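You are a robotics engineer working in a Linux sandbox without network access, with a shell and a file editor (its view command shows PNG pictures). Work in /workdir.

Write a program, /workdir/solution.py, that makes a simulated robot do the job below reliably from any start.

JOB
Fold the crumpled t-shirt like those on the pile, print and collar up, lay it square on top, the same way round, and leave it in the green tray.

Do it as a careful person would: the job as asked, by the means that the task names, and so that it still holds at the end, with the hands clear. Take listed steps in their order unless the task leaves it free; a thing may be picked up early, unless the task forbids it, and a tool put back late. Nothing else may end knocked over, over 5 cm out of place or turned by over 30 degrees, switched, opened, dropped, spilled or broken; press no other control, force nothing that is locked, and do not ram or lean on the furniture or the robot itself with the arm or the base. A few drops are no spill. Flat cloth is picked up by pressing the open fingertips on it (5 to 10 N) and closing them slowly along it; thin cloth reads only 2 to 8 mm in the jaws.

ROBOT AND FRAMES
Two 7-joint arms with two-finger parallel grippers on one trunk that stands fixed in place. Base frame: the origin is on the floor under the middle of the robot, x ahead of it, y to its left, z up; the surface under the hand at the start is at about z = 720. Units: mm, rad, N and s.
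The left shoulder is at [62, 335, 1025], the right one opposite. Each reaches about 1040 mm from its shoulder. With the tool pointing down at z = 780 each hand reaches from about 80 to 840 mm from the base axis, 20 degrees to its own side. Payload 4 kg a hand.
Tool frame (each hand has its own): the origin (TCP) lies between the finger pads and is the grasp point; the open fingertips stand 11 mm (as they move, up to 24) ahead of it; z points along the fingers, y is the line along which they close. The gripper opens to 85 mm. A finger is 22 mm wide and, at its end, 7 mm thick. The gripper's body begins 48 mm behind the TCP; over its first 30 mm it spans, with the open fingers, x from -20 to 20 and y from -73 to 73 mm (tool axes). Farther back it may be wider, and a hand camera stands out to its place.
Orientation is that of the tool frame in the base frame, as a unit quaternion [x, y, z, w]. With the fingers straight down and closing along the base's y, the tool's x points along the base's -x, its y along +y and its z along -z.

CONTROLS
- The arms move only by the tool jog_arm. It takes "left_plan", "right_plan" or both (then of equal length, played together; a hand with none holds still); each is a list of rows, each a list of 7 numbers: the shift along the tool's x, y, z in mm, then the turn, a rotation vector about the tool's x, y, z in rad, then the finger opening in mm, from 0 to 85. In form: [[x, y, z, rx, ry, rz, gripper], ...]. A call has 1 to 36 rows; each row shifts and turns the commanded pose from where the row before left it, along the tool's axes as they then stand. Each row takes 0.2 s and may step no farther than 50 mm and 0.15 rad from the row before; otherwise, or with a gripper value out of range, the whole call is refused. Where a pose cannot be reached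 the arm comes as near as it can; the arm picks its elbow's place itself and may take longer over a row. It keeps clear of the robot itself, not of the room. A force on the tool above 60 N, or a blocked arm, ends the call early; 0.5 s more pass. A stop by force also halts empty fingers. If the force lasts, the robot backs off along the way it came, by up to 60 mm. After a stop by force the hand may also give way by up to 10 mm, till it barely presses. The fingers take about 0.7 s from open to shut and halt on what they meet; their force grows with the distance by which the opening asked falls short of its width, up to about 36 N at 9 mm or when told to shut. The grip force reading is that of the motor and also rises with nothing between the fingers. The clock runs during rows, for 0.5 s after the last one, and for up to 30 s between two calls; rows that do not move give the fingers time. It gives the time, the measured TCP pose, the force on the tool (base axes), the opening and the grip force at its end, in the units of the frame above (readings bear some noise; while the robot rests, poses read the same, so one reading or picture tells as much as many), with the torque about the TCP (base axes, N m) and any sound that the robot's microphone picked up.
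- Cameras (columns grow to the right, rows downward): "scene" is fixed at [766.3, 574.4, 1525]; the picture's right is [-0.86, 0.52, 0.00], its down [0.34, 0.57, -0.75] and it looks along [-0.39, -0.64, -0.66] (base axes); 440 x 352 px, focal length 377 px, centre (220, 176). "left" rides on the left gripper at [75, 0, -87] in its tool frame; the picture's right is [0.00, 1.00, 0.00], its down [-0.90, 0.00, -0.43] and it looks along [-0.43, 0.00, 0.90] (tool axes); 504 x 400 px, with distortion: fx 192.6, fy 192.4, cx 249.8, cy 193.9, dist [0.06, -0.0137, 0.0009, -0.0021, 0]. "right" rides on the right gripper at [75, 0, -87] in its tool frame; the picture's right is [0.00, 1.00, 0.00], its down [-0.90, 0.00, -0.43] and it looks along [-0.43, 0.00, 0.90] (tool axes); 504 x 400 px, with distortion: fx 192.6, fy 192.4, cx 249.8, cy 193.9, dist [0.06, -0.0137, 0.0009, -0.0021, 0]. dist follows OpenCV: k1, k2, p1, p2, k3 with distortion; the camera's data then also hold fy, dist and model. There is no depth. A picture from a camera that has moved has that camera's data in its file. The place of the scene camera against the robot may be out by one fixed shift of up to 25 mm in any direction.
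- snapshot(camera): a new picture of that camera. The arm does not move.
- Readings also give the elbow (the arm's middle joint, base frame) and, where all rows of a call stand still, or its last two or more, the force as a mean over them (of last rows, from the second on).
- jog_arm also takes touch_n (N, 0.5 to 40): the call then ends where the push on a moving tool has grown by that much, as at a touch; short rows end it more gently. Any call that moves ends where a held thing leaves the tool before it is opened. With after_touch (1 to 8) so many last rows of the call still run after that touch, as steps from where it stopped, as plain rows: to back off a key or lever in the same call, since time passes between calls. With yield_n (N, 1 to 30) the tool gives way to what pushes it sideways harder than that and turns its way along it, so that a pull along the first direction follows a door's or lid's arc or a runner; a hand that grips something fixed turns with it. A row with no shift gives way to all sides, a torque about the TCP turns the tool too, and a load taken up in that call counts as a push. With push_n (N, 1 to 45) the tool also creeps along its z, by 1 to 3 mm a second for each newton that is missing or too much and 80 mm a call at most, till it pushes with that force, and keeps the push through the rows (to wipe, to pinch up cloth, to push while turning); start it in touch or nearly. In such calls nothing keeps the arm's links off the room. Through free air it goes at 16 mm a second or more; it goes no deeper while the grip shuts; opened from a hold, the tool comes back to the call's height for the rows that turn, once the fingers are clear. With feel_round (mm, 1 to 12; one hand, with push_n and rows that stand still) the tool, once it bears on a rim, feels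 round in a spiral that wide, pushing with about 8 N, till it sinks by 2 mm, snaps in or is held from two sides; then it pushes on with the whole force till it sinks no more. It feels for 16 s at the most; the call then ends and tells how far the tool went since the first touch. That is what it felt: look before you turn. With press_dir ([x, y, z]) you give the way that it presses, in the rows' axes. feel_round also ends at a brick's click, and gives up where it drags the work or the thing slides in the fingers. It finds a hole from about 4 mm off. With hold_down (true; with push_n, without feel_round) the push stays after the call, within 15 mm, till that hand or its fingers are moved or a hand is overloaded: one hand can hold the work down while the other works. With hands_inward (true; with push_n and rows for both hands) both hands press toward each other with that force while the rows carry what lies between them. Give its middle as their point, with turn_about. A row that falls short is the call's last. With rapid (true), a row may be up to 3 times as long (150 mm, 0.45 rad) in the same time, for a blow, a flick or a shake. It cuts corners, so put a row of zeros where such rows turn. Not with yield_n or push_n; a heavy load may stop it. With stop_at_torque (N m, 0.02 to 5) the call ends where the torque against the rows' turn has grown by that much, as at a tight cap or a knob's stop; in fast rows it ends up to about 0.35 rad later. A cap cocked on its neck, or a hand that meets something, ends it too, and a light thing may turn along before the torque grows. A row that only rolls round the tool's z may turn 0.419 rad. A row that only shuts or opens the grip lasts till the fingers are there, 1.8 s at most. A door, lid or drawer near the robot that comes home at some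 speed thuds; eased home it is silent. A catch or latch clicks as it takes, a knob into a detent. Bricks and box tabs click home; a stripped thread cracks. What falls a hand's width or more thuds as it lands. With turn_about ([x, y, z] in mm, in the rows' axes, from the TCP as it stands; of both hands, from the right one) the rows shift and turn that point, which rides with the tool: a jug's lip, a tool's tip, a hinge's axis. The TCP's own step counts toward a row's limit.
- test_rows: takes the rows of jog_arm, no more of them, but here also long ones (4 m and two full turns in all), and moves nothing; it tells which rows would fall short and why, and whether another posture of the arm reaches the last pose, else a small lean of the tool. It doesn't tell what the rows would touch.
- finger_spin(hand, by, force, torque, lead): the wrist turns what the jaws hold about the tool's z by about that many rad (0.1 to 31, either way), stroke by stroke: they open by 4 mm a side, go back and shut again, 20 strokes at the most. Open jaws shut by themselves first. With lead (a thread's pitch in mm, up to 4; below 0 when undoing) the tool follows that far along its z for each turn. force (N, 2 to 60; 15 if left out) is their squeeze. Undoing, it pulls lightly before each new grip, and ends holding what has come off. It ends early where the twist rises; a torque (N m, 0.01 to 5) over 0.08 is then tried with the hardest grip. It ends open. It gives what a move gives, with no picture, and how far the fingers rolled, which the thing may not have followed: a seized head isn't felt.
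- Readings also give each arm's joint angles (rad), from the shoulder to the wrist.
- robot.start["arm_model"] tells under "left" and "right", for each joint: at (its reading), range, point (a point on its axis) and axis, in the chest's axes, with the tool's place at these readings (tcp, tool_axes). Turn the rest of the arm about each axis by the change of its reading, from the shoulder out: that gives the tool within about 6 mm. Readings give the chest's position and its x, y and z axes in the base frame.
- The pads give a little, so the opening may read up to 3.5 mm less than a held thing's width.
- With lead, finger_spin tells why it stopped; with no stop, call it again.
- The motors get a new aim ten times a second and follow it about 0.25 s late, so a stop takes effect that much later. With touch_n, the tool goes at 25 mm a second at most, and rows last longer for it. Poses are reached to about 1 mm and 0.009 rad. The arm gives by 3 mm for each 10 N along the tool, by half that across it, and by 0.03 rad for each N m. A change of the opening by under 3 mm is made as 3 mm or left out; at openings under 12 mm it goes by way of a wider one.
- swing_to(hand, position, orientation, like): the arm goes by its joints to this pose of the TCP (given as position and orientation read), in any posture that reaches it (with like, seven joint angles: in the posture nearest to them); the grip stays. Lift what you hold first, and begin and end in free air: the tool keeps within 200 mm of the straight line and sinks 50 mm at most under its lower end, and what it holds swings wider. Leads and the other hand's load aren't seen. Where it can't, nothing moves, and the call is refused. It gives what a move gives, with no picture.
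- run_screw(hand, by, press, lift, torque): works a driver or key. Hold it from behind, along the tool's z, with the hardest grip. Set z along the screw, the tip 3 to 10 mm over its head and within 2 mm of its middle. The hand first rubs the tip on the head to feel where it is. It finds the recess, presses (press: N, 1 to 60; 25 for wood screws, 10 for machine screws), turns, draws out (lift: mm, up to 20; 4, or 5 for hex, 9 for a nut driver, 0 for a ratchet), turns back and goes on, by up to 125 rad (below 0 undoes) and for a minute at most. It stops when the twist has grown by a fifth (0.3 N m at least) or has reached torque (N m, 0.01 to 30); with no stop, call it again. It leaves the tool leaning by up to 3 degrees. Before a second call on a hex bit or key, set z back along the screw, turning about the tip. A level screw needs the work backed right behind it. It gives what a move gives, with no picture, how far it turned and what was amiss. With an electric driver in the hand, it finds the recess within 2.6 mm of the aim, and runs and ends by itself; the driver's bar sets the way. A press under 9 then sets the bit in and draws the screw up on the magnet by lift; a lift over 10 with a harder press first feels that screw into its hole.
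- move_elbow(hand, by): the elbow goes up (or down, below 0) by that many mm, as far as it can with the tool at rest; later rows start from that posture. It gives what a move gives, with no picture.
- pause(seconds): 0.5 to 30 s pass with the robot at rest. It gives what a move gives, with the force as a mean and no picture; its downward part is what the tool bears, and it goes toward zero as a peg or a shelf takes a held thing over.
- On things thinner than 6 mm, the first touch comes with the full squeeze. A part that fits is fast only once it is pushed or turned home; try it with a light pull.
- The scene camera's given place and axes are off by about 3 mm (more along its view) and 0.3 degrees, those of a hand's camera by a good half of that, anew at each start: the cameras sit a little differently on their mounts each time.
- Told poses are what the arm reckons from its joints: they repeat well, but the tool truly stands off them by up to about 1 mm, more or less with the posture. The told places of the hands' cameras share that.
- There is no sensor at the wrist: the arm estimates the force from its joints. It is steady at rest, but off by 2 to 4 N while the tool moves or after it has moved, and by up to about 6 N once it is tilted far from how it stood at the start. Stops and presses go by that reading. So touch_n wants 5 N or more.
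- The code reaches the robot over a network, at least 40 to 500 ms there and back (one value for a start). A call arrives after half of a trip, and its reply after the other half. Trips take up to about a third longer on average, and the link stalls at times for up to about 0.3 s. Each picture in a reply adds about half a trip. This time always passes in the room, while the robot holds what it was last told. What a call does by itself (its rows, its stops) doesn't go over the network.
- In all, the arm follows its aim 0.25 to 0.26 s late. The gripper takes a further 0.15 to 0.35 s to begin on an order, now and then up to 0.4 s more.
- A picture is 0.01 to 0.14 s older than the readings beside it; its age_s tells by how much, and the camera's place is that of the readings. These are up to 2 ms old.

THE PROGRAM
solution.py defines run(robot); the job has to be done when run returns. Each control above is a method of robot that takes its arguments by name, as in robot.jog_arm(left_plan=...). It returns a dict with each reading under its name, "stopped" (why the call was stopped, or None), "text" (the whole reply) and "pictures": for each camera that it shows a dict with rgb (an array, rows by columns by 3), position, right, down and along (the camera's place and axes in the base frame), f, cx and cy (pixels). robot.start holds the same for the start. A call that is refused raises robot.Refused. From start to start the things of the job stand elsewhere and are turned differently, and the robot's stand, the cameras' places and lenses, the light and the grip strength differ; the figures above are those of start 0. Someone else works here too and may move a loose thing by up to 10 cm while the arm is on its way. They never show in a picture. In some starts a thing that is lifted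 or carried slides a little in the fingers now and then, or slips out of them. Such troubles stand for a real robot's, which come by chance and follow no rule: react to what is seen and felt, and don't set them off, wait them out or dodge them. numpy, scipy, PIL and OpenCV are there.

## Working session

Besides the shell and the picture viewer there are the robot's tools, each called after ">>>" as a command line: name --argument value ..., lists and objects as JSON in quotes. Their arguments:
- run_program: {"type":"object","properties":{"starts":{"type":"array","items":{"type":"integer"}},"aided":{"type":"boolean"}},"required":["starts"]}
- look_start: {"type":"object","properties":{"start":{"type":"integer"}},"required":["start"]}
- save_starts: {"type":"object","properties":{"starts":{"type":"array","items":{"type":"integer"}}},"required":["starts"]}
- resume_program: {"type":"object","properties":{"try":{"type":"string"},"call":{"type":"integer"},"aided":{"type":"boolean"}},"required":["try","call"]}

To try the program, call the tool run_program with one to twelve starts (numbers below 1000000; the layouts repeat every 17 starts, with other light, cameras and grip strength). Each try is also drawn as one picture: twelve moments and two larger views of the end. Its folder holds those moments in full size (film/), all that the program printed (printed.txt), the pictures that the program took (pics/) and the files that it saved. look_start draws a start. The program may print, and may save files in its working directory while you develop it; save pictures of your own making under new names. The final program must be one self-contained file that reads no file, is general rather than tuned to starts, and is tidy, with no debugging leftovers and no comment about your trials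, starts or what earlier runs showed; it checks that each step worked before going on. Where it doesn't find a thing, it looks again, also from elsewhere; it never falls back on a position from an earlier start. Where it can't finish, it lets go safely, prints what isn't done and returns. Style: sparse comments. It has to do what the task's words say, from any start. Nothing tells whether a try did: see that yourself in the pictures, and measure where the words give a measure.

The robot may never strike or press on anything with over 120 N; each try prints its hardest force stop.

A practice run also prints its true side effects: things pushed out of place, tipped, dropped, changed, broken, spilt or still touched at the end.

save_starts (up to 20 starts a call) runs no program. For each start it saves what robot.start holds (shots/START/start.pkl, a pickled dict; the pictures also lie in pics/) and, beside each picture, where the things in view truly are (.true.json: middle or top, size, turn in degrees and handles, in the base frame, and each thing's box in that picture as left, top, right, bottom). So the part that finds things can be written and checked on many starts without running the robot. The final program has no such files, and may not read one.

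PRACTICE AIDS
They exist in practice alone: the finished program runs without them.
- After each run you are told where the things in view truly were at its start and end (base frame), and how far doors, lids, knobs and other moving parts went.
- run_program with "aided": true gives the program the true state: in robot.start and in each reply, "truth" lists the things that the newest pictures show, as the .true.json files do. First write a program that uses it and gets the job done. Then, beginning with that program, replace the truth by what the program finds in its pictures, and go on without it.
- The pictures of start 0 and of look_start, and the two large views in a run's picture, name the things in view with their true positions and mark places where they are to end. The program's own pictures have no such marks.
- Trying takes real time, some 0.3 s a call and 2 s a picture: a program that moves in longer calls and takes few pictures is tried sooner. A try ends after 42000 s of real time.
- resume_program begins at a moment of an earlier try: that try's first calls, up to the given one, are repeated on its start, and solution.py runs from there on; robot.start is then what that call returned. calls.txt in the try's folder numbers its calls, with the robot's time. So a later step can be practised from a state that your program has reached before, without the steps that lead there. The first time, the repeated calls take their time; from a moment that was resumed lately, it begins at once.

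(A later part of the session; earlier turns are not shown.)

```bash
cd /workdir; cat src/e_job.py
```

```text
# ---------------------------------------------------------------- the job

PATIENCE = 1150     # s after which nothing more is begun


class Job:
    def __init__(self, robot):
        self.arms = Arms(robot)
        self.bins, self.homes = {}, {}
        self.table = self.stage = self.way = self.pile = None
        self.in_basket, self.used_tips, self.leeway, self.setbacks = True, [], 1.0, 0

    def may_go_on(self, reserve=0):
        return self.arms.state['t'] + reserve < PATIENCE and self.setbacks < 30

    # ---- looking

    def look(self, centre, apart=170):
        """Views from both hands over a place on the table."""
        ahead = facing(centre)
        self.arms.go((FAST, {hand: pose(centre - 90 * ahead + SIDE[hand] * apart * left_of(ahead), 1120,
                                        angle_of(ahead), 0.2 * ahead, 85) for hand in HANDS}))
        return [View(self.arms.picture(hand)) for hand in HANDS]

    def peer(self, centre, z=940):
        """Two close views from one hand."""
        hand = hand_for(centre)
        ahead, views = outward(hand, centre), []
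        for side in (-50, 50):
            spot = leaned(hand, pose(centre - 25 * ahead + side * left_of(ahead), z, angle_of(ahead), 0.2 * ahead, 85))
            self.arms.go((FAST, {**PARK, hand: altered(spot, -300 * (spot[4:6] - 0.2 * ahead))}))
            views.append(View(self.arms.picture(hand)))
        return views

    def survey(self):
        views = []
        for centre, apart in (((570, 0), 330), ((700, 0), 470), ((450, 0), 470)):
            views += self.look(np.array(centre, float), apart)
            bins = {kind: container(views, kind) for kind in RIM}
            if all(mask is not None for mask in bins.values()):
                self.bins, self.table = bins, table_top(views, bins['basket'] | bins['tray'])
                return
        raise Trouble('the basket and the tray were not both found')

    def see(self, kind):
        """Close views of the basket or the tray, wherever it stands now."""
        for _ in range(3):
            expected = middle_of(self.bins[kind])
            views = self.peer(expected)
            found = container(views, kind)
            if found is None:
                self.survey()
                continue
            self.bins[kind] = found
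            if dist(middle_of(found), expected) < 45:
                return views
        raise Trouble(f'the {kind} is not found')

    def see_pile(self):
        views = self.see('tray')
        try:
            self.pile = pile_in(views, self.bins['tray'])
        except Trouble:
            self.pile = pile_in(self.peer(middle_of(self.bins['tray']), 1000), self.bins['tray'])
        log('pile', self.pile.centre, angle_of(self.pile.way), self.pile.size, self.pile.z, self.pile.local(self.pile.bar))  #D

    def see_cloth(self, centre, z=TABLE + 4):
        """Views and outline of the cloth on the bare table; the outline is None without any."""
        bare = self.table & (depth_in(self.bins['tray'] | self.bins['basket']) < -10)
        for _ in range(2):
            views = self.look(centre)
            mask = cloth_in(views, z, bare)
            if area(mask) < 9000:
                return views, None
            seen_from, centre = centre, np.clip(middle_of(mask), (420, -300), (700, 300))
            if dist(centre, seen_from) < 150:
                break
        return views, mask

    def walls(self):
        return np.minimum(*(np.abs(depth_in(mask)) for mask in self.bins.values()))

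    # ---- pinching and carrying

    def nip(self, opened, shut, feel):
        """Press the open fingers on the cloth and close them along it."""
        arms = self.arms
        firm = next(iter(opened)) if len(opened) == 1 else None
        holding = {hand: altered(p, up=6) for hand, p in arms.at.items() if hand not in opened and p[6] == 0}
        arms.go((50, {**holding, **{hand: altered(p, up=feel or 30) for hand, p in opened.items()}}),
                *([] if feel else [(15, opened)]), firm=firm)
        if feel:
            arms.play([{hand: altered(p, up=-3) for hand, p in opened.items()}], touch_n=6)
        relax = {hand: np.clip((arms.force(hand)[2] - 8) / 3.3, 0, 15) for hand in opened}
        eased = {hand: altered(shut[hand], up=max(arms.at[hand][2] - p[2], 0) + relax[hand]) for hand, p in opened.items()}
        arms.play(between(arms.at, eased, 5, 1), pressing=True, tolerant=True)
        for _ in range(2):
            if any(arms.width(hand) > 9 and arms.squeeze(hand) < 25 for hand in opened):
                arms.wait()
        log('pinched', *[arms.width(hand) for hand in opened], *[arms.squeeze(hand) for hand in opened])  #D

    def pinch(self, carry, feel):
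        """Take the cloth at the grips: one hand after the other where both cannot stand upright, deeper after a miss."""
        arms, grips = self.arms, carry.grips
        ready = {**carry.shut, **{hand: grip.opening(carry.shut[hand]) for hand, grip in grips.items()}}
        arms.approach({hand: altered(p, up=130 * (hand in grips)) for hand, p in ready.items()})
        for hands in [list(grips)] if min(arm_gap(ready), arm_gap(carry.shut)) > 3 else [[hand] for hand in grips]:
            for deeper in (0, 7, 14):
                shut = {hand: altered(carry.shut[hand], deeper * grips[hand].inward, -deeper / 7) for hand in hands}
                if deeper:
                    arms.go((50, {hand: altered(arms.at[hand], up=30, gap=grips[hand].gap + deeper) for hand in hands}))
                self.nip({hand: grips[hand].opening(p, 1.5 * deeper) for hand, p in shut.items()}, shut, feel)
                hands = [hand for hand in hands if arms.width(hand) < grips[hand].least]
                if not hands:
                    break
            else:
                raise Trouble('a pinch came up empty')

    def take(self, grips, paths, feel=0):
        """Pinch and follow the best of the paths. The last `feel` mm down to the cloth go by touch."""
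        carry = Carry(self.arms.at, grips, paths, self.walls())
        self.pinch(carry, feel)
        self.arms.go(*carry.legs)
        self.arms.picture('scene')  #D
        log('carried', *[self.arms.width(hand) for hand in carry.grips])  #D
        return carry

    def release(self, carry):
        """Open the fingers and draw them off the cloth, the way they were going."""
        at, earlier, end = self.arms.at, carry.legs[-3][1], carry.legs[-1][1]
        if min(self.arms.width(hand) for hand in end) < EMPTY:
            raise Trouble('the shirt slipped from the fingers')
        self.used_tips = [at[hand][:2] for hand in end]
        ways = {hand: unit(end[hand][:2] - earlier[hand][:2]) for hand in end}
        self.arms.go((FAST, {hand: altered(at[hand], gap=22) for hand in ways}),
                     (14, {hand: altered(at[hand], 22 * way, 8, gap=26) for hand, way in ways.items()}),
                     (60, {hand: altered(at[hand], 35 * way, 110, gap=40) for hand, way in ways.items()}))

    def let_go(self):
        """Set down on the stage whatever hangs from the hands, open them and lift them clear."""
        arms = self.arms
        holding = {hand: p for hand, p in arms.at.items() if p[6] == 0 and p[2] > TABLE + 120}
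        with contextlib.suppress(Trouble):
            if holding:
                shift = self.stage - np.mean([p[:2] for p in holding.values()], 0)
                over = {hand: pose(p[:2] + shift, max(p[2], 1000), p[3]) for hand, p in holding.items()}
                arms.go((CARRY, {**PARK, **over}), (60, {hand: pose(p, TABLE + 60, p[3]) for hand, p in over.items()}))
        with contextlib.suppress(Trouble):
            arms.play([{hand: altered(p, gap=max(p[6], 30)) for hand, p in arms.at.items()}], tolerant=True)
            arms.go((60, {hand: altered(p, up=max(0, 900 - p[2])) for hand, p in arms.at.items()}))
            arms.right_shoulders()

    def recover(self, trouble):
        print(f'Trying again: {trouble}.')
        log('TROUBLE', trouble)  #D
        self.setbacks += 1
        self.let_go()

    # ---- making room

    def slide(self, kind, views, centre, way):
        """Take the basket or the tray by its rim and slide it to this place and way round."""
        arms, box = self.arms, Box(self.bins[kind])
        turn = wrap(2 * (angle_of(way) - angle_of(box.way))) / 2
        hand, poses = rim_hold(kind, box, centre, turn, cloth_in(views, RIM[kind] - 15, self.bins[kind]))
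        start, end = poses[0], poses[-1]
        arms.approach({**PARK, hand: altered(start, up=150, gap=34)})
        arms.go((60, {hand: altered(start, up=35, gap=34)}))
        arms.play([{hand: altered(start, gap=34)}], touch_n=12)
        if arms.at[hand][2] > start[2] + 8:
            raise Trouble(f'the fingers met something at the rim of the {kind}')
        arms.go((FAST, {hand: start}))
        if arms.width(hand) < EMPTY:
            raise Trouble(f'the fingers missed the rim of the {kind}')
        self.homes.setdefault(kind, box)
        arms.go(*[(40, {hand: p}) for p in poses[1:] + [end]], firm=hand)
        arms.go((FAST, {hand: altered(end, gap=30)}), (60, {hand: altered(end, up=120, gap=30)}))
        self.bins[kind] = painted(centre + (outline(self.bins[kind]) - box.centre) @ frame_of(heading(turn)))

    def make_room(self):
        """Slide the basket, and the tray if need be, off a stage on which the shirt can lie flat."""
        self.see_pile()
        for _ in range(4):
            views = self.see('basket')
            shifts, self.stage, self.way = arrange(self.table, self.bins, self.pile)
            log('stage', shifts['basket'], self.stage, angle_of(self.way), 'tray', shifts['tray'])  #D
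            try:
                for kind, shift in shifts.items():
                    if shift.any():
                        box = Box(self.bins[kind])
                        self.move_to(kind, box.centre + shift, box.way, views if kind == 'basket' else None)
                return
            except Trouble as trouble:
                self.recover(trouble)
                self.see('tray')
        raise Trouble('no room could be made on the table')

    def move_to(self, kind, centre, way, views=None):
        self.slide(kind, views or self.see(kind), centre, way)
        self.see(kind)
        box = Box(self.bins[kind])
        log('slid', kind, box.centre - centre, box.way @ left_of(way))  #D
        if box.offset(centre, way) > 20:
            raise Trouble(f'the {kind} did not go where it was slid')

    def put_back(self, kind, home):
        """Slide the basket or the tray to where it stood before, unless it is there."""
        for _ in range(3):
            try:
                views = self.see(kind)
                if Box(self.bins[kind]).offset(home.centre, home.way) > 12:
                    self.move_to(kind, home.centre, home.way, views)
                return
            except Trouble as trouble:
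                self.recover(trouble)
        raise Trouble(f'the {kind} is not back in its place')

    # ---- spreading

    def draw_out(self, grip, feel=30):
        """Lift the shirt by one tip and lay it out as a strip."""
        paths = []
        for travel in (self.way, -self.way):
            turn = wrap(angle_of(travel) - angle_of(-grip.inward))
            for angle, cost in ((0, 0.3), (turn, 0)):
                paths.append((lay_path([grip], self.stage + 205 * travel, travel, angle, 430, drag=40, rise=70), cost))
        self.used_tips.append(grip.point)
        self.release(self.take([grip], paths, feel))

    def spread(self, grips, keep, travels, hang, slack):
        """Lift the shirt by two grips and lay it flat. `keep` is the way of travel that keeps the same face up."""
        paths = []
        for travel, way in itertools.product(travels, keep):
            end = self.stage + (hang - 10) / 2 * travel
            paths += [(lay_path(grips, end, travel, turn, hang, slack=slack), 0) for turn in turns_between(way, travel)]
        self.release(self.take(grips, paths))

    def spread_by(self, shirt, hold):
        grips = shirt.grips(hold)
        collar = -1 if hold == 'hem' else 1
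        out = collar * left_of(unit(grips[1].point - grips[0].point))
        hang = {'hem': 365, 'shoulders': 335, 'sleeves': 275}[hold]
        self.spread(grips, [out if shirt.bar is None else -out], [collar * self.way], hang, 6)

    def spread_ends(self, grips):
        out = left_of(unit(grips[1].point - grips[0].point))
        self.spread(grips, [out, -out], [left_of(self.way), -left_of(self.way)], 290, 15)

    def first_way(self, moves):
        """Make the first of the moves that the hands can make, and give its name."""
        for name, move, *arguments in moves:
            with contextlib.suppress(NoWay):
                log('MOVE', name)  #D
                move(*arguments)
                return name
        raise Trouble('no part of the shirt can be pinched')

    def tip_moves(self, mask, **options):
        """Moves that draw the shirt out by a tip; one that has just been held or missed comes last."""
        tips = loose_tips(mask, **options)
        tips.sort(key=lambda tip: sum(dist(tip.point, used) < 90 for used in self.used_tips))
        return [('tip', self.draw_out, tip) for tip in tips]

    def fetch(self):
        """Bring the shirt to the stage from the basket, or else off the pile."""
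        heap = cloth_in(self.see('basket'), TABLE + 12, self.bins['basket'])
        self.in_basket = area(heap) > 5000
        self.first_way(self.tip_moves(heap, z=TABLE + 4) if self.in_basket else self.pile_moves())
        self.in_basket = False

    def pile_moves(self):
        """Moves that take the shirt off the pile where it lies thickest, well inside the pile's edges."""
        views = self.see('tray')
        box = Box(self.bins['tray'])
        spots = spots_round(box.centre, box.way, 90, 70)
        heights = blurred(relief(views, spots), 8)
        log('HEAP', heights.min(), heights.max())  #D
        if heights.max() < self.pile.z + 7:
            raise Trouble('the shirt is not found')
        spot = spots.reshape(-1, 2)[heights.argmax()]
        outward_way = unit(spot - box.centre + box.way)
        return [('pile', self.draw_out, Grip(spot - 16 * outward_way, outward_way, 16, self.pile.z), 70)]

    def find(self):
        """The shirt, if it is on the table."""
        for centre in (self.stage, (520, 300), (520, -300)):
            views, mask = self.see_cloth(np.array(centre, float))
            if mask is not None:
                return Shirt(views, mask)
        return None

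    def spreading_moves(self, shirt, made, idle):
        """Moves in the order of their promise, after those made, of which the last `idle` changed nothing."""
        holds = [hold for hold in HOLDS if shirt.exposure(hold) < (18 if shirt.score > 0.45 else 12)
                 and idle < (1 if hold == made[-1] else 3)]
        holds.sort(key=lambda hold: (hold == 'sleeves', hold == made[-1]))
        moves, ends = [(hold, self.spread_by, shirt, hold) for hold in holds], shirt.ends()
        log('ends', dist(ends[0].point, ends[1].point), 'idle', idle)  #D
        if made[-1] != 'ends' and dist(ends[0].point, ends[1].point) > (300 if made[-2:] == ['tip', 'tip'] else 350):
            trusted = shirt.score > (0.45 if area(shirt.mask) > 80000 else 0.5)
            moves.insert(len(moves) if trusted else 0, ('ends', self.spread_ends, ends))
        return moves + self.tip_moves(shirt.mask)

    def unfold(self):
        """Spread the shirt until it lies flat on its face."""
        made, before, idle = ['tip'], 0, 0
        while self.may_go_on():
            try:
                shirt = None if self.in_basket else self.find()
                if shirt is None:
                    self.fetch()
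                    continue
                log('SHIRT', shirt.score, shirt.centre, angle_of(shirt.way), 'flaw', shirt.flaw(), 'wr', 100 * shirt.wrinkles(), 'area', area(shirt.mask), 'bar', shirt.bar, *[x for h in HOLDS for x in (h, shirt.exposure(h))])  #D
                if shirt.flat_on_its_face(np.clip(0.75 + 0.04 * len(made), 1, 1.4)):
                    return shirt
                idle, before = (idle + 1) * (abs(area(shirt.mask) - before) < 0.04 * before), area(shirt.mask)
                made.append(self.first_way(self.spreading_moves(shirt, made, idle)))
            except Trouble as trouble:
                self.recover(trouble)
        raise Trouble('the shirt does not come to lie flat')

    # ---- folding

    def demand(self, fault, *measures):
        """Each measure is a deviation and its limit; the limits widen a little from attempt to attempt."""
        log('CHECK', fault, *[np.array([np.abs(deviation).max(), limit]) for deviation, limit in measures])  #D
        forced(fault)  #D
        if any(np.abs(deviation).max() > limit * self.leeway for deviation, limit in measures):
            raise Trouble(fault)

    def see_again(self, centre, z=TABLE + 4):
        views, mask = self.see_cloth(centre, z)
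        if mask is None:
            raise Trouble('the shirt is not on the table')
        return views, mask

    def draw_in(self, shirt, side, aims):
        """Pull the held flap on until its crease lies on the lines. Each hand watches the levels of its aim."""
        arms, inward = self.arms, -side * left_of(shirt.way)
        for _ in range(5):
            pulls = {}
            for hand, (line, levels) in aims.items():
                crease = shirt.crease(View(arms.picture(hand), SHUT_FINGER), side, levels)
                if crease is not None:
                    pulls[hand] = np.clip(1.8 * (crease - line), -10, 22)
                _T[hand] = f'{hand} {line:.0f} {crease} {pulls.get(hand, 0):.0f}'  #D
            log('DRAW', *[_T[hand] for hand in aims])  #D
            if max(pulls.values(), default=0) < 5:
                return
            arms.go((20, {hand: altered(arms.at[hand], pull / 2 * inward, abs(pull) / 4) for hand, pull in pulls.items()}),
                    (20, {hand: altered(arms.at[hand], pull * inward) for hand, pull in pulls.items()}))

    def fold_side(self, shirt, side, lines, heights):
        """Fold one side in, on a line that lies so far from the middle at the hem and at the sleeve."""
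        grips = [shirt.grip_at((HEM[0] + 24, side * HEM[1]), (0, -side), 18, watch=shirt.way),
                 shirt.grip_at((SLEEVE[0], side * SLEEVE[1]), (0, -side), 24)]

        def arcs(shortfalls):
            return fold_path(grips, [shirt.place(shirt.local(grip.point) * [1, -1] + (0, side * (2 * line + short)))
                                     for grip, line, short in zip(grips, lines, shortfalls)], heights)

        # The flap is first held short of its goal; a slanted pinch gathers a pleat and has to stop shorter still.
        shortfalls = np.array([14, 26])
        draft = Carry(self.arms.at, grips, arcs(shortfalls), self.walls())
        slants = [abs(heading(draft.shut[hand][3]) @ grip.inward) for hand, grip in draft.grips.items()]
        carry = self.take(grips, arcs(shortfalls + np.minimum(np.multiply(slants, (30, 60)), (18, 55))))
        self.draw_in(shirt, side, dict(zip(carry.grips, zip(lines, (np.arange(-184, -60, 2), np.arange(40, 150, 2))))))
        self.release(carry)
        folded, other = (0, 1) if side > 0 else (1, 0)
        span, far_side = shirt.span(), shirt.sides()[other, :4]
        shirt.update(*self.see_again(shirt.centre))
        sides = shirt.sides()
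        log('FOLDED', sides[0], '|', sides[1])  #D
        self.demand('the shirt moved as a side was folded', (shirt.span() - span, 15), (sides[other, :4] - far_side, 12))
        self.demand('a side fold is crooked', (sides[folded] - np.linspace(*lines, len(LEVELS)), 18))

    def fold_over(self, shirt):
        """Fold the collar end over to the hem."""
        shirt.centre_between_sides()
        corner = shirt.sides()[:, -1].mean() - 20
        grips = [shirt.grip_at((184, side * corner), (-1, 0), 31, z=TABLE - 2, swivel=0.4, least=1.5) for side in (1, -1)]
        goals = [shirt.place(shirt.local(grip.point) * [-1, 1] - (12, 0)) for grip in grips]
        self.release(self.take(grips, fold_path(grips, goals, (20, 20), arch=0.3)))

    def see_bundle(self, centre, way):
        bundle = Bundle(*self.see_again(centre, TABLE + 12), TABLE + 20, way)
        log('BUNDLE', bundle.centre, angle_of(bundle.way), bundle.size, bundle.local(bundle.bar))  #D
        self.demand('the folded shirt is not like those on the pile', (bundle.size - self.pile.size - 3, 18),
                    (bundle.local(bundle.bar)[1], 16), (bundle.overhang(bundle.edge), 13))
        return bundle

    def fold(self, shirt):
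        """Fold both sides in and the shirt over. The upper flap goes in farther at the shoulder, where it loosens."""
        half = self.pile.width / 2 - 1
        self.fold_side(shirt, 1, (half, half), (14, 18))
        self.fold_side(shirt, -1, (half, half - 7), (14, 28))
        self.fold_over(shirt)
        return self.see_bundle(shirt.place((-100, 0)), -shirt.way)

    # ---- stacking

    def bring_tray(self, bundle):
        """Slide the tray to where both hands can lay the folded shirt on the pile."""
        self.see_pile()
        box, grips, options = Box(self.bins['tray']), bundle.grips(), []
        for cost, centre, turn in docks(self.table, self.bins, bundle.mask, angle_of(self.pile.way) - angle_of(bundle.way)):
            with contextlib.suppress(NoWay):
                rim_hold('tray', box, centre, turn, self.pile.mask)
                paths = stack_paths(grips, bundle, centre, self.pile.way @ frame_of(heading(turn)), self.pile.z)
                options.append((cost + 100 * Carry(self.arms.at, grips, paths, None).cost, centre, turn))
                log('dock', cost, centre, turn, options[-1][0])  #D
        if not options:
            raise Trouble('the tray cannot be brought within reach of both hands')
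        _, centre, turn = min(options, key=lambda option: option[0])
        log('DOCK', centre, turn)  #D
        if turn or dist(centre, box.centre) > 15:
            self.move_to('tray', centre, box.way @ frame_of(heading(turn)))
            self.see_pile()

    def check_pile(self):
        """The new shirt must cover the pile, smooth, within its edges and with the print in the same place."""
        views, pile = self.see('tray'), self.pile
        self.arms.picture('scene')  #D
        top = pile_in(views, self.bins['tray'])
        low, high = np.percentile(relief(views, spots_round(pile.centre, pile.way, *pile.size - 48)), (2, 98))
        log('TOP', top.z, low, high, pile.local(top.centre), top.size, pile.local(top.bar), top.way @ left_of(pile.way))  #D
        if low < pile.z + 5:
            raise Trouble('the shirt does not cover the pile')
        along, across = pile.local(top.bar) - pile.local(pile.bar)
        self.demand('the shirt does not lie neatly on the pile', (high - low, 27), (pile.overhang(top.edge), 22),
                    (along, 26), (across, 16), (wrap(angle_of(top.way) - angle_of(pile.way)), 0.14))

    def stack(self, bundle):
        self.bring_tray(bundle)
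        bundle = self.see_bundle(bundle.centre, bundle.way)
        grips = bundle.grips()
        self.release(self.take(grips, stack_paths(grips, bundle, self.pile.centre, self.pile.way, self.pile.z)))
        log('STACKED')  #D

    def work(self):
        self.survey()
        self.make_room()
        aside = Box(self.bins['tray'])
        for attempt in itertools.count():
            self.leeway, reserve = 1 + 0.1 * min(attempt, 4), 0
            try:
                if attempt:
                    self.put_back('tray', aside)
                self.stack(self.fold(self.unfold()))
                reserve = 300       # the shirt comes off the pile again only with time to fold it anew
                return self.check_pile()
            except Trouble as trouble:
                if not self.may_go_on(reserve):
                    raise
                self.recover(trouble)


def run(robot):
    debug_start(robot)  #D
    job = Job(robot)
    try:
        job.work()
    except Trouble as trouble:
        print(f'Not done: the shirt is not folded neatly on the pile; {trouble}.')
        log('TROUBLE', trouble)  #D
        job.let_go()
    for kind in ('tray', 'basket'):
        try:
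            if kind in job.homes:
                job.put_back(kind, job.homes[kind])
        except Trouble as trouble:
            print(f'Not done: {trouble}.')
    with contextlib.suppress(Trouble):
        job.arms.go((FAST, PARK))
```

```bash
cd /workdir; cat src/a_base.py
```

```text
"""Spread a crumpled t-shirt on the table, fold it like those on the pile and lay it on top."""
import contextlib
import itertools
import math

import cv2
import numpy as np
from scipy import ndimage
from scipy.spatial.transform import Rotation

HANDS = ('left', 'right')
SIDE = {'left': 1, 'right': -1}
SHOULDER = {'left': np.array([62.0, 335, 1025]), 'right': np.array([62.0, -335, 1025])}
UPPER_ARM, FOREARM = 420.6, 314.5
LINK_RADII = [56] * 9 + [70, 66, 62, 56, 52, 50, 50, 50, 50]
TIP = 24.0          # shut fingertips ahead of the TCP
HAND = 334.0        # shut fingertips ahead of the wrist
TABLE = 720.0
EMPTY = 1.0         # shut fingers read less than this with nothing in them
TWIST = 2.72        # how far the last joint may be turned


class Trouble(Exception):
    """A step did not work."""


class NoWay(Trouble):
    """The hands cannot make a move; nothing has been touched."""


class Halted(Trouble):
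    """The robot ended a move short of its goal."""


def unit(v):
    return np.divide(v, max(math.hypot(*v), 1e-9))


def heading(angle):
    return np.array([np.cos(angle), np.sin(angle)])


def angle_of(v):
    return float(np.arctan2(v[1], v[0]))


def left_of(v):
    return np.array([-v[1], v[0]])


def frame_of(way):
    """Rows: this way and the way to its left."""
    return np.array([way, left_of(way)])


def wrap(angle):
    return (angle + np.pi) % (2 * np.pi) - np.pi


def dist(a, b):
    return math.dist(np.ravel(a), np.ravel(b))


# ---------------------------------------------------------------- arms
# A pose is [x, y, z of the fingertips, yaw, lean x, lean y, opening]. The yaw is the heading of the
# camera's side of the hand; the lean is the way the fingers point off the vertical, in rad.

def pose(xy, z, yaw, lean=(0, 0), gap=0):
    return np.array([xy[0], xy[1], z, yaw, lean[0], lean[1], gap], float)


FAST, CARRY = 110, 80       # mm a row
PARK = {hand: pose((470, 400 * SIDE[hand]), 1040, 0, gap=85) for hand in HANDS}


def altered(p, shift=(0, 0), up=0, turn=0, lean=(0, 0), gap=None):
    q = p + [shift[0], shift[1], up, turn, lean[0], lean[1], 0]
    if gap is not None:
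        q[6] = gap
    return q


def axes(p):
    c, s = np.cos(p[3]), np.sin(p[3])
    return cv2.Rodrigues(np.array([p[5], -p[4], 0.0]))[0] @ [[c, s, 0], [s, -c, 0], [0, 0, -1]]


def pointing(p):
    tilt = np.hypot(p[4], p[5])
    return np.append(p[4:6] * np.sinc(tilt / np.pi), -np.cos(tilt))


def skeleton(hand, p):
    """Shoulder, raised elbow, wrist and fingertips."""
    shoulder, wrist = SHOULDER[hand], p[:3] - HAND * pointing(p)
    span = min(dist(wrist, shoulder), UPPER_ARM + FOREARM - 1)
    way = unit(wrist - shoulder)
    along = (UPPER_ARM ** 2 - FOREARM ** 2 + span ** 2) / (2 * span)
    rise = np.sqrt(max(UPPER_ARM ** 2 - along ** 2, 0))
    return np.array([shoulder, shoulder + along * way + rise * unit([0, 0, 1] - way[2] * way), wrist, p[:3]])


def camera_of(p):
    return p[:3] + axes(p) @ (80, 0, -111)


def reachable(hand, p):
    shoulder, elbow, wrist, tip = skeleton(hand, p)
    bend = np.arccos(np.clip(unit(wrist - elbow) @ unit(tip - wrist), -1, 1))
    return 275 < dist(wrist, shoulder) < 708 and bend < 1.92 and camera_of(p)[2] > TABLE + 70


def hand_for(xy):
    return 'left' if xy[1] > 0 else 'right'


def outward(hand, xy):
    return unit(np.asarray(xy)[:2] - SHOULDER[hand][:2])


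def facing(xy):
    """The way both arms together face to work at a place."""
    return unit(np.add(xy, [300, 0]))


def leaned(hand, p, level=False):
    """The pose with the least added lean that the arm reaches. A `level` lean keeps both fingertips as low."""
    way = outward(hand, p)
    if dist(skeleton(hand, p)[2], SHOULDER[hand]) < 300:
        way = -way
    if level:
        way = np.sign(way @ heading(p[3])) * heading(p[3])
    for tilt in np.arange(0, 0.75 if level else 1.25, 0.03):
        q = altered(p, lean=tilt * way)
        if reachable(hand, q):
            return q
    raise Trouble(f'the {hand} hand does not reach {np.round(p[:3])}')


def twist(hand, xy, yaw):
    """How far the last joint is from the middle of its range."""
    return abs(yaw - angle_of(outward(hand, xy)))


def balls(hand, p):
    """Centres and radii of balls that cover an arm with its gripper and camera."""
    shoulder, elbow, wrist, tip = skeleton(hand, p)
    knuckle = 22 + p[6] / 7
    on_hand = np.array([(0, y, -z, 39) for y in (knuckle, -knuckle) for z in (75, 115)]
                       + [(0, 0, -z, 50) for z in (165, 205, 250, 290)]
                       + [(84, y, -111, 27) for y in (-25, 0, 25)]
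                       + [(0, y * p[6] / 2, -15, 18) for y in (1, -1)])
    links = np.vstack([np.linspace(shoulder, elbow, 9), np.linspace(elbow, wrist, 9)])
    return np.vstack([links, tip + on_hand[:, :3] @ axes(p).T]), np.concatenate([LINK_RADII, on_hand[:, 3]])


def arm_gap(poses):
    """Room between the two arms."""
    (left, left_radii), (right, right_radii) = (balls(hand, poses[hand]) for hand in HANDS)
    return float((np.linalg.norm(left[:, None] - right, axis=2) - left_radii[:, None] - right_radii).min())


def settled(poses, firm=None, room=3):
    """Both hands' poses, leaned as far as reach and the room between the arms demand. A firm hand does not give way."""
    left, right = (poses[hand][:2] for hand in HANDS)
    line, side = unit(left - right), left_of(facing((left + right) / 2))
    for apart in (unit(line + 0.8 * side), line, side):
        with contextlib.suppress(Trouble):
            for tilt in np.arange(0, 0.7, 0.03):
                tried = {hand: leaned(hand, altered(poses[hand], lean=-SIDE[hand] * (hand != firm) * tilt * apart))
                         for hand in HANDS}
                if arm_gap(tried) > room:
                    return tried
    if firm:
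        return settled(poses, None, room)
    raise Trouble('the arms would meet or not reach')


def between(a, b, step, turn):
    """Evenly spaced poses from a to b."""
    rows = 1
    for hand in b:
        swing = dist(a[hand][3:6], b[hand][3:6])
        rows = max(rows, int(np.ceil((dist(a[hand][:3], b[hand][:3]) + TIP * swing) / step)), int(np.ceil(swing / turn)))
    return [{hand: a[hand] + (b[hand] - a[hand]) * k / rows for hand in b} for k in range(1, rows + 1)]


def route(start, legs, firm, room, haste):
    """The rows of each leg. A leg is a pace in mm a row and the poses of the hands that move."""
    for pace, goal in legs:
        goal = {**start, **goal}
        yield [settled(row, firm, room) for row in between(start, goal, haste * pace, haste * 0.34)]
        start = goal


class Arms:
    def __init__(self, robot):
        self.robot, self.state, self.at = robot, robot.start, {}
        for hand in HANDS:
            roll = self.state[hand + '_joint angles'][6]
            self.at[hand] = self.measured(hand, -SIDE[hand] * roll, min(85, self.width(hand)))

    def width(self, hand):
        return self.state[hand + '_width']

    def squeeze(self, hand):
        return self.state[hand + '_grip_force']

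    def wait(self):
        self.state = self.robot.pause(seconds=0.5)

    def force(self, hand):
        return np.array(self.state[hand + '_contact_force'])

    def measured(self, hand, near_yaw, gap):
        frame = Rotation.from_quat(self.state[hand + '_orientation']).as_matrix()
        z = frame[:, 2]
        lean = unit(z[:2]) * np.arccos(np.clip(-z[2], -1, 1))
        x = Rotation.from_rotvec([-lean[1], lean[0], 0]).apply(frame[:, 0])
        tip = self.state[hand + '_position'] + TIP * z
        return pose(tip, tip[2], near_yaw + wrap(angle_of(x) - near_yaw), lean, gap)

    def raise_elbows(self):
        for hand in HANDS:
            elbow = skeleton(hand, self.at[hand])[1]
            sag = float(elbow[2] - self.state[hand + '_elbow'][2])
            if dist(elbow, self.state[hand + '_elbow']) > 75 and sag > 5:
                with contextlib.suppress(self.robot.Refused):
                    self.state = self.robot.move_elbow(hand=hand, by=sag)
                    log('ELBOW', hand, sag); log_move(self, [self.at], {})  #D

    def right_shoulders(self):
        """Park the empty hands and swing an arm whose shoulder has turned over back to the usual posture."""
        over = [hand for hand in HANDS if np.abs(self.state[hand + '_joint angles'])[[0, 2]].max() > 2.1
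                or self.state[hand + '_joint angles'][1] < -0.4]
        for hand in over:
            self.go((FAST, PARK))
            azimuth = angle_of(outward(hand, PARK[hand]))
            like = [-SIDE[hand] * azimuth, 0.3, 0, 1.5, 0, 1.3, SIDE[hand] * azimuth]
            with contextlib.suppress(self.robot.Refused):
                self.state = self.robot.swing_to(hand=hand, position=list(map(float, self.state[hand + '_position'])),
                                                 orientation=list(map(float, self.state[hand + '_orientation'])), like=like)
                log('SWING', hand); log_move(self, [self.at], {})  #D
        return bool(over)

    def approach(self, poses):
        """Bring the empty hands to these poses, in the elbow-up posture that the plans assume."""
        self.go((FAST, poses))
        if self.right_shoulders():
            self.go((FAST, poses))
        self.raise_elbows()

    def go(self, *legs, firm=None):
        """Follow the legs; where the robot halts to keep its arms apart, go on in shorter steps and with more room."""
        for room, haste in ((3, 1), (15, 0.4), (35, 0.25)):
            rows = list(route(self.at, legs, firm, room, haste))
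            try:
                return self.play(sum(rows, []), rapid=True)
            except Halted:
                log('HALTED')  #D
                misses = [min(sum(dist(row[hand][:3], self.at[hand][:3]) for hand in HANDS) for row in leg) for leg in rows]
                legs = legs[np.argmin(misses):]
                self.raise_elbows()
        raise Trouble('the arms do not get to their places')

    def play(self, rows, pressing=False, tolerant=False, **options):
        step, turn = (140, 0.43) if options.get('rapid') else (46, 0.14)
        track = []
        for row in rows:
            track += between(track[-1] if track else self.at, row, step, turn)
        for first in range(0, len(track), 36):
            self._jog(track[first:first + 36], pressing, tolerant or 'touch_n' in options, options)

    def _jog(self, track, pressing, tolerant, options):
        plans = {}
        for hand in track[0]:
            poses = [self.at[hand]] + [row[hand] for row in track]
            frames = [axes(p) for p in poses]
            tcps = [p[:3] - TIP * f[:, 2] for p, f in zip(poses, frames)]
            plans[hand + '_plan'] = [
                [*(frames[i].T @ (tcps[i + 1] - tcps[i])).tolist(),
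                 *Rotation.from_matrix(frames[i].T @ frames[i + 1]).as_rotvec().tolist(),
                 float(np.clip(poses[i + 1][6], 0, 85))] for i in range(len(track))]
        try:
            self.state = self.robot.jog_arm(**plans, **options)
        except self.robot.Refused as refusal:
            raise Trouble(f'a move was refused: {refusal}')
        log_move(self, track, options)  #D
        short = False
        for hand, goal in track[-1].items():
            nearest = min([self.at[hand]] + [row[hand] for row in track],
                          key=lambda p: dist(axes(p), Rotation.from_quat(self.state[hand + '_orientation']).as_matrix()))
            now = self.measured(hand, nearest[3], goal[6])
            miss = dist(now[:3], goal[:3]) + 100 * dist(now[3:6], goal[3:6])
            short |= miss > 25
            self.at[hand] = now if self.state['stopped'] or miss > (25 if pressing else 7) else goal
        if self.state['stopped'] and not tolerant:
            raise Trouble(f"a move was {self.state['stopped']}")
        if short and not tolerant:
            raise Halted('a pose is out of reach')

    def picture(self, camera):
        reply = self.robot.snapshot(camera=camera)
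        log_snap(camera, reply)  #D
        return reply['pictures'][camera]
```

```bash
cd /workdir; cat src/b_sight.py src/c_shirt.py
```

```text
# ---------------------------------------------------------------- sight
# Pictures are turned into maps of level planes: rows along x, columns along y.

CELL = 2.0
ORIGIN = np.array([100.0, -1150.0])
GRID = np.stack(np.meshgrid(np.arange(520), np.arange(1150), indexing='ij'), -1) * CELL + ORIGIN
FAR, RIGHT = 900.0, -570.0      # nothing is moved nearer to the walls than this
RIM = {'basket': TABLE + 45, 'tray': TABLE + 60}
OPEN_FINGER = [(0, 400), (0, 322), (45, 282), (90, 280), (112, 264), (148, 222), (168, 215), (184, 218),
               (190, 250), (164, 306), (170, 338), (198, 316), (250, 316), (250, 400)]
SHUT_FINGER = [(0, 400), (0, 368), (172, 254), (200, 256), (216, 218), (230, 206), (250, 206), (250, 400)]


def sample(chart, points):
    index = np.round((np.asarray(points) - ORIGIN) / CELL).astype(int)
    return chart[np.clip(index[..., 0], 0, chart.shape[0] - 1), np.clip(index[..., 1], 0, chart.shape[1] - 1)]


def painted(polygon):
    chart = np.zeros(GRID.shape[:2], np.uint8)
    cv2.fillPoly(chart, [np.round((polygon - ORIGIN) / CELL * 16).astype(np.int32)[:, ::-1]], 1, shift=4)
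    return chart > 0


def depth_in(mask):
    """Distance to the edge of a mask, positive inside."""
    inside, outside = (cv2.distanceTransform(m.astype(np.uint8), cv2.DIST_L2, 5) for m in (mask, ~mask))
    return CELL * np.clip(np.where(mask, inside - 0.5, 0.5 - outside), -1e3, 1e3)


def opened(mask, mm):
    size = int(mm / CELL) | 1
    disc = cv2.getStructuringElement(cv2.MORPH_ELLIPSE, (size, size))
    return cv2.morphologyEx(mask.astype(np.uint8), cv2.MORPH_OPEN, disc) > 0


def closed(mask, mm):
    return ~opened(~mask, mm)


def blurred(chart, mm):
    return cv2.GaussianBlur(chart, (0, 0), mm / CELL)


def area(mask):
    return float(mask.sum()) * CELL ** 2


def middle_of(mask):
    return GRID[mask].mean(0)


def outline(mask):
    """Edge of the largest patch, counter-clockwise; None without one."""
    contours, _ = cv2.findContours(mask.astype(np.uint8), cv2.RETR_EXTERNAL, cv2.CHAIN_APPROX_NONE)
    if not contours:
        return None
    points = max(contours, key=cv2.contourArea)[:, 0, ::-1] * CELL + ORIGIN
    return points if cv2.contourArea(points.astype(np.float32), True) > 0 else points[::-1]


def patch(mask):
    edge = outline(mask)
    return mask if edge is None else painted(edge)


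def hull(mask):
    edge = outline(mask)
    return mask if edge is None else painted(cv2.convexHull(edge.astype(np.float32))[:, 0])


class View:
    """One picture of a hand's camera, sorted into kinds of surface. `finger` outlines what the gripper's left half hides."""

    def __init__(self, picture, finger=OPEN_FINGER):
        self.camera, self.level, self.grid = picture, None, None
        rgb = cv2.GaussianBlur(np.asarray(picture['rgb'], np.float32), (0, 0), 0.7)
        logs = np.log(rgb + 4)
        red, yellow = logs[..., 0] - logs[..., 1], logs[..., 1] - logs[..., 2]
        seen = np.ones(red.shape, np.uint8)
        cv2.fillPoly(seen, [np.array(finger), np.multiply(finger, [-1, 1]) + [498, 0]], 0)
        seen[310:, -8:] = 0
        wood = (seen > 0) & (red > 0.12) & (red < 0.65) & (yellow > 0.2) & (np.abs(yellow - red - 0.15) < 0.3)
        if wood.mean() > 0.05:
            red += np.clip(0.4 - np.median(red[wood]), -0.02, 0.14)
            yellow += np.clip(0.5 - np.median(yellow[wood]), -0.02, 0.16)
        lit = rgb.max(2) > 22
        glare = np.clip((rgb[..., 1] - 180) / 50, 0, 1)     # overexposed yellow turns pale
        cloth = np.minimum.reduce([yellow - 0.17 - 1.8 * red, yellow - 0.57 + 0.12 * glare, 2 * red + 0.1])
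        self.layers = {
            'seen': seen - 0.5,
            'cloth': np.where(lit, cloth, -0.3),
            'tray': np.where(lit, np.minimum(-0.15 - red, yellow - 0.2), -0.3),
            'basket': np.where(lit, np.minimum(0.05 - yellow, -0.03 - red), -0.3),
            'wood': np.where(lit, np.minimum(red - 0.1, yellow - np.maximum(0.2, 1.15 * red - 0.15)), -0.3),
            'yellow': yellow,
            'light': logs[..., 1]}

    def pixels(self, points, z):
        c = self.camera
        frame = np.array([c['right'], c['down'], c['along']], np.float32)
        offsets, drop = (points - c['position'][:2]).astype(np.float32), np.float32(z - c['position'][2])
        rays = offsets @ frame[:, :2].T + drop * frame[:, 2]
        x, y = (rays[..., i] / np.maximum(rays[..., 2], 1) for i in (0, 1))
        k1, k2, p1, p2, fx, fy, cx, cy = np.float32([*c['dist'][:4], c['f'], c['fy'], c['cx'], c['cy']])
        r = np.minimum(x * x + y * y, 3.5)
        bulge = 1 + k1 * r + k2 * r * r
        return ((x * bulge + 2 * p1 * x * y + p2 * (r + 2 * x * x)) * fx + cx,
                np.where(r < 3.2, (y * bulge + p1 * (r + 2 * y * y) + 2 * p2 * x * y) * fy + cy, np.float32(-9)))

    def read(self, layer, pixels):
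        return cv2.remap(self.layers[layer].astype(np.float32), *pixels, cv2.INTER_LINEAR, borderValue=-1)

    def chart(self, layer, z):
        if z != self.level:
            self.level, self.grid = z, self.pixels(GRID, z)
        return self.read(layer, self.grid)

    def mask(self, layer, z):
        return (self.chart(layer, z) > 0) & (self.chart('seen', z) > 0.4)


def agreed(views, layer, z):
    """Where all views that see a place show this surface there."""
    some = np.any([view.mask(layer, z) for view in views], 0)
    return some & np.all([view.mask(layer, z) | ~view.mask('seen', z) for view in views], 0)


def cloth_in(views, z, within):
    """The largest piece of cloth within a region, with its dark folds filled in."""
    return patch(opened(closed(agreed(views, 'cloth', z) & within, 22), 8))


def container(views, kind):
    """Footprint of the basket or the tray; None if it is not in view."""
    top, foot = (hull(opened(np.any([view.mask(kind, z) for view in views], 0), 5)) for z in (RIM[kind], TABLE))
    return top & foot if area(top & foot) > 9000 else None


def table_top(views, things):
    """The table, from its near edge and from where its colour or brightness breaks off on the left."""
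    x, y = GRID[:, 0, 0], GRID[0, :, 1]
    known = np.any([view.mask('seen', TABLE) for view in views], 0)
    top = np.any([view.mask(layer, TABLE) for view in views for layer in ('wood', 'cloth', 'tray', 'basket')], 0)
    gaps, nearest = ndimage.distance_transform_edt(~known, return_indices=True)
    top = patch(opened(closed(top[tuple(nearest)], 24) & (gaps * CELL < 70), 60))
    near = np.median(x[top.argmax(0)][np.abs(y) < 450])
    rows = (x > max(near + 30, 340)) & (x < 800)
    light = np.percentile(views[0].chart('light', TABLE)[rows], 70, axis=0)
    ends = (top[rows].mean(0) < 0.3) | (np.roll(light, 6) - light > 0.25)
    taken = y[things.any(0)]
    left, right = y[ends & (y > taken.max() + 110)].min(initial=y[-1]), min(RIGHT, taken.min())
    return (GRID[..., 0] > near) & (GRID[..., 0] < FAR) & (GRID[..., 1] < left) & (GRID[..., 1] > right)


class Box:
    """The smallest rectangle round a mask; `way` runs along its longer side."""

    def __init__(self, mask):
        centre, size, degrees = cv2.minAreaRect(outline(mask).astype(np.float32))
        self.centre, self.size = np.array(centre), np.sort(size)[::-1] + CELL
        self.way = heading(np.radians(degrees + 90 * (size[1] > size[0])))

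    def offset(self, centre, way):
        """How far it is from this place and way round, in mm."""
        return max(dist(self.centre, centre), 100 * abs(self.way @ left_of(way)))


def print_marks(view, mask, z):
    """How much bluer than the cloth each place within the mask is."""
    yellow, seen = view.chart('yellow', z), view.mask('seen', z) & (depth_in(mask) > 12)
    return seen * (np.median(yellow[seen]) - yellow) if seen.any() else np.zeros(mask.shape)


def print_bar(views, mask, z):
    """Middle of the solid bar under the collar; None if it does not show."""
    middles = []
    for view in views:
        solid = blurred(print_marks(view, mask, z), 4)
        if solid.max() > 0.54:
            labels, _ = ndimage.label(solid > 0.6 * solid.max())
            middles.append(middle_of(labels == labels.flat[solid.argmax()]))
    return np.mean(middles, 0) if middles else None


def spots_round(centre, way, length, width):
    """A rectangular grid of places."""
    return centre + np.stack(np.mgrid[-length / 2:length / 2:CELL, -width / 2:width / 2:CELL], -1) @ frame_of(way)


def relief(views, spots):
    """Heights of the cloth over a grid of places: where its grain looks alike in two views."""
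    def grain(view, z):
        light = view.read('light', view.pixels(spots, z))
        light = blurred(light, 1.2) - blurred(light, 6)
        return light / np.sqrt(blurred(light ** 2, 4.5) + 1e-6)

    heights = TABLE + np.arange(20, 120, 2)
    return heights[np.argmax([blurred(grain(views[0], z) * grain(views[1], z), 9) for z in heights], 0)]


class Bundle:
    """A folded shirt, print up: centre, way to the collar, length and width."""

    def __init__(self, views, mask, z, way=None):
        self.mask, self.z, self.edge, self.bar = mask, z, outline(mask), print_bar(views, mask, z)
        if self.bar is None:
            raise Trouble('no print shows on the folded shirt')
        if way is None:
            offsets, marks = GRID[mask] - self.bar, np.mean([print_marks(view, mask, z)[mask] for view in views], 0)
            lettering = np.clip(marks - 0.12, 0, 0.3) * (np.linalg.norm(offsets, axis=1) > 22)
            way = -lettering @ offsets
        self.way = heading(min(angle_of(way) + np.radians(np.arange(-40, 40.1, 0.5)), key=self.unevenness))
        low, high = self.extent(self.way)
        self.size, self.centre = high - low, (low + high) / 2 @ frame_of(self.way)
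        self.length, self.width = self.size

    def local(self, points):
        return (points - self.centre) @ frame_of(self.way).T

    def extent(self, way):
        return np.percentile(self.edge @ frame_of(way).T, (4, 96), axis=0)

    def unevenness(self, angle):
        """How far the edge runs from the two sides and the folded end of its rectangle."""
        way = heading(angle)
        along, across = self.edge @ way, self.edge @ left_of(way)
        (back, right), (_, left) = self.extent(way)
        return np.minimum(np.abs([along - back, across - right, across - left]).min(0), 15).mean()

    def overhang(self, edge):
        """How far an edge reaches beyond the rectangle of this one."""
        return float((np.abs(self.local(edge)) - self.size / 2).max())

    def grips(self):
        """Grips at the two corners of the folded end."""
        along, across = self.local(self.edge).T
        corners = np.array([-1, 1]) * (self.width / 2 - 20)
        back = np.mean([along[np.abs(across - corner) < 10].min() for corner in corners])
        return [Grip(self.centre + (back, corner) @ frame_of(self.way), self.way, 30, swivel=0) for corner in corners]


def pile_in(views, tray):
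    """The uppermost shirt in the tray, with whatever hangs from it."""
    def cloth_at(z):
        mask = cloth_in(views, z, depth_in(tray) > -30)
        if area(mask) < 12000:
            raise Trouble('no pile shows in the tray')
        return mask

    z = np.percentile(relief(views, spots_round(middle_of(cloth_at(RIM['tray'])), (1, 0), 100, 100)), 70)
    return Bundle(views, cloth_at(z - 4), z)
# ---------------------------------------------------------------- the shirt's shape
# Shirt coordinates: from its middle toward the collar, and to the left of that.

HEM, ARMPIT, CUFF, SLEEVE = (-194, 143), (29, 145), (29, 178), (86, 224)
SHOULDER_TIP, NECK, BAR = (162, 119), (196, 48), (108, 0)
HALF_OUTLINE = np.array([HEM, ARMPIT, CUFF, SLEEVE, (138, 160), SHOULDER_TIP, NECK, (185, 0)], float)
LEVELS = np.linspace(-170, 150, 9)
HOME = np.array([600.0, 0.0])
HOLDS = {'hem': (HEM, (0.8, -0.6)), 'shoulders': (SHOULDER_TIP, (-0.92, -0.4)), 'sleeves': (SLEEVE, (0, -1))}


def beads(ring, spacing):
    """Evenly spaced points on a counter-clockwise ring, and the inward way at each."""
    loop = np.vstack([ring, ring[:1]])
    run = np.append(0, np.cumsum(np.linalg.norm(np.diff(loop, axis=0), axis=1)))
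    marks = np.arange(0, run[-1], spacing)

    def at(shift):
        return np.stack([np.interp(marks + shift, run, column, period=run[-1]) for column in loop.T], 1)

    tangent = at(10) - at(-10)
    tangent /= np.maximum(np.linalg.norm(tangent, axis=1, keepdims=True), 1e-6)
    return (at(-3) + at(0) + at(3)) / 3, tangent[:, ::-1] * [-1, 1]


class Pattern:
    """The outline of the flat shirt."""

    def __init__(self):
        mask = painted(np.vstack([HALF_OUTLINE * [1, -1], HALF_OUTLINE[-2::-1]]) + HOME)
        self.depth = blurred(depth_in(mask), 3)
        self.slope = np.stack(np.gradient(self.depth, CELL), -1)
        self.rim = beads(outline(mask), 5)[0] - HOME

    def likeness(self, points, inward):
        """For edge points in shirt coordinates: how well each lies on the outline, and how deep inside it."""
        depth = sample(self.depth, points + HOME)
        agrees = (sample(self.slope, points + HOME) * inward).sum(-1) > 0.6
        return agrees * np.clip(1.15 - np.abs(depth) / 20, 0, 1), depth

    def score(self, points, inward):
        match, depth = self.likeness(points, inward)
        return match.mean(-1) - 0.5 * (depth < -22).mean(-1)

    def refined(self, edge, inward, centre, angle):
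        for _ in range(12):
            frame = frame_of(heading(angle))
            points = (edge - centre) @ frame.T
            match, depth = self.likeness(points, inward @ frame.T)
            slope = sample(self.slope, points + HOME)
            rates = np.column_stack([slope, (slope * points[:, ::-1] * [-1, 1]).sum(1) / 150])
            step = np.linalg.solve(rates.T * match @ rates + np.eye(3), rates.T @ (match * depth))
            centre, angle = centre + step[:2] @ frame, angle + step[2] / 150
        frame = frame_of(heading(angle))
        return self.score((edge - centre) @ frame.T, inward @ frame.T), centre, angle


PATTERN = Pattern()


class Shirt:
    """The cloth on the table, and the place of the pattern that explains most of its edge."""

    def __init__(self, views, mask):
        self.update(views, mask)
        self.bar = print_bar(views, mask, TABLE + 4)
        fits = [PATTERN.refined(self.edge, self.inward, *guess) for guess in self.guesses()]
        self.score, self.centre, angle = max(((score + self.bar_bonus(centre, angle), centre, angle)
                                              for score, centre, angle in fits), key=lambda fit: fit[0])
        self.way = heading(angle)

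    def update(self, views, mask):
        self.views, self.mask, self.depth = views, mask, depth_in(mask)
        self.edge, self.inward = beads(outline(mask), 5)

    def guesses(self):
        """The likeliest centres and angles."""
        middle, shifts, found = middle_of(self.mask), np.mgrid[-168:169:14, -168:169:14].reshape(2, -1).T, []
        for angle in np.radians(np.arange(0, 360, 6)):
            frame = frame_of(heading(angle))
            centres = middle - shifts @ frame
            scores = PATTERN.score((self.edge[::4] - middle) @ frame.T + shifts[:, None], self.inward[::4] @ frame.T)
            scores += self.bar_bonus(centres, angle)
            found.append((scores.max(), centres[scores.argmax()], angle))
        return [guess[1:] for guess in sorted(found, key=lambda guess: -guess[0])[:14]]

    def bar_bonus(self, centre, angle):
        if self.bar is None:
            return 0
        return 0.12 * (np.linalg.norm(centre + BAR[0] * heading(angle) - self.bar, axis=-1) < 24)

    def place(self, point):
        return self.centre + np.asarray(point) @ frame_of(self.way)

    def local(self, points):
        return (points - self.centre) @ frame_of(self.way).T

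    def exposure(self, hold):
        """Mean distance of the pattern's edge from the cloth's edge, round the worse of the two places to hold."""
        rim = PATTERN.rim
        return max(np.abs(sample(self.depth, self.place(rim[np.linalg.norm(rim - point, axis=1) < 45]))).mean()
                   for point in np.multiply(HOLDS[hold][0], [[1, 1], [1, -1]]))

    def flaw(self):
        """Greatest distance between the edges of the pattern and the cloth; sleeves may be curled."""
        rim = PATTERN.rim
        body = rim[(rim[:, 0] < ARMPIT[0] - 10) | (np.abs(rim[:, 1]) < 130)]
        return -float(min(sample(self.depth, self.place(body)).min(),
                          sample(PATTERN.depth, self.local(self.edge) + HOME).min()))

    def wrinkles(self):
        """Depth of the darkest shading on the body."""
        spots = np.stack(np.mgrid[-170:165:2, -120:121:2], -1)
        light = np.mean([view.read('light', view.pixels(self.place(spots), TABLE + 4)) for view in self.views], 0)
        shade = blurred(light, 16) - blurred(light, 4)
        return np.percentile(shade[(spots[..., 0] < 10) | (np.abs(spots[..., 1]) < 85)], 99)

    def flat_on_its_face(self, leeway):
        across = self.local(self.edge)[:, 1]
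        return (self.bar is None and self.flaw() < 20 * leeway and self.wrinkles() < 0.055 * leeway ** 2
                and min(across.max(), -across.min()) > ARMPIT[1] + 15)

    def sides(self):
        """Distances of the left and of the right edge from the middle line, at the LEVELS."""
        along, across = self.local(self.edge).T
        return np.array([[(side * across)[np.abs(along - level) < 12].max(initial=0) for level in LEVELS]
                         for side in (1, -1)])

    def crease(self, view, side, levels):
        """Distance of one folded edge from the middle line, in a close view; None if it does not show."""
        across = np.arange(40, 140)
        pixels = view.pixels(self.place(np.stack(np.meshgrid(levels, side * across, indexing='ij'), -1)), TABLE + 8)
        cloth = ndimage.binary_opening(view.read('cloth', pixels) > 0, np.ones((1, 5)))
        seen = view.read('seen', pixels) > 0.4
        beyond = len(across) + 3 - cloth[:, ::-1].argmax(1)
        found = [across[i] - 4 for row, i in zip(seen, beyond) if i < len(across) and row[i]]
        log('crease', np.array(found[::max(1, len(found) // 8)], float), len(found), 'of', len(levels))  #D
        return np.median(found) if len(found) > 5 else None

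    def span(self):
        """Places of the hem and of the collar on the middle line."""
        return np.percentile(self.local(self.edge)[:, 0], (0, 100))

    def centre_between_sides(self):
        slope, offset = np.polyfit(LEVELS, np.subtract(*self.sides()) / 2, 1)
        self.centre, self.way = self.place((0, offset)), unit((1, slope)) @ frame_of(self.way)

    def grip_at(self, point, inward, bite, **options):
        """A grip on the cloth's edge nearest to a point of the pattern."""
        inward = unit(inward) @ frame_of(self.way)
        target = self.place(point) - 8 * inward
        return Grip(self.edge[np.linalg.norm(self.edge - target, axis=1).argmin()], inward, bite, **options)

    def grips(self, hold):
        point, inward = HOLDS[hold]
        return [self.grip_at(np.multiply(point, [1, side]), np.multiply(inward, [1, side]), 22) for side in (1, -1)]

    def ends(self):
        """Grips at the two places of the edge that lie farthest apart."""
        spans = np.linalg.norm(self.edge[:, None] - self.edge, axis=2)
        return [tip_grip(self.mask, self.edge[i]) for i in np.unravel_index(spans.argmax(), spans.shape)]


def tip_grip(mask, tip, **options):
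    points = GRID[mask]
    return Grip(tip, unit(points[np.linalg.norm(points - tip, axis=1) < 40].mean(0) - tip), 22, **options)


def loose_tips(mask, **options):
    """Grips on the parts that stick out farthest from a heap, best first."""
    edge, _ = beads(outline(mask), 5)
    reach = np.linalg.norm(edge - middle_of(mask), axis=1) - 0.7 * sample(depth_in(opened(mask, 100)), edge)
    peaks = np.flatnonzero(reach == ndimage.maximum_filter1d(reach, 15, mode='wrap'))
    return [tip_grip(mask, edge[i], **options) for i in sorted(peaks, key=lambda i: -reach[i])]
```

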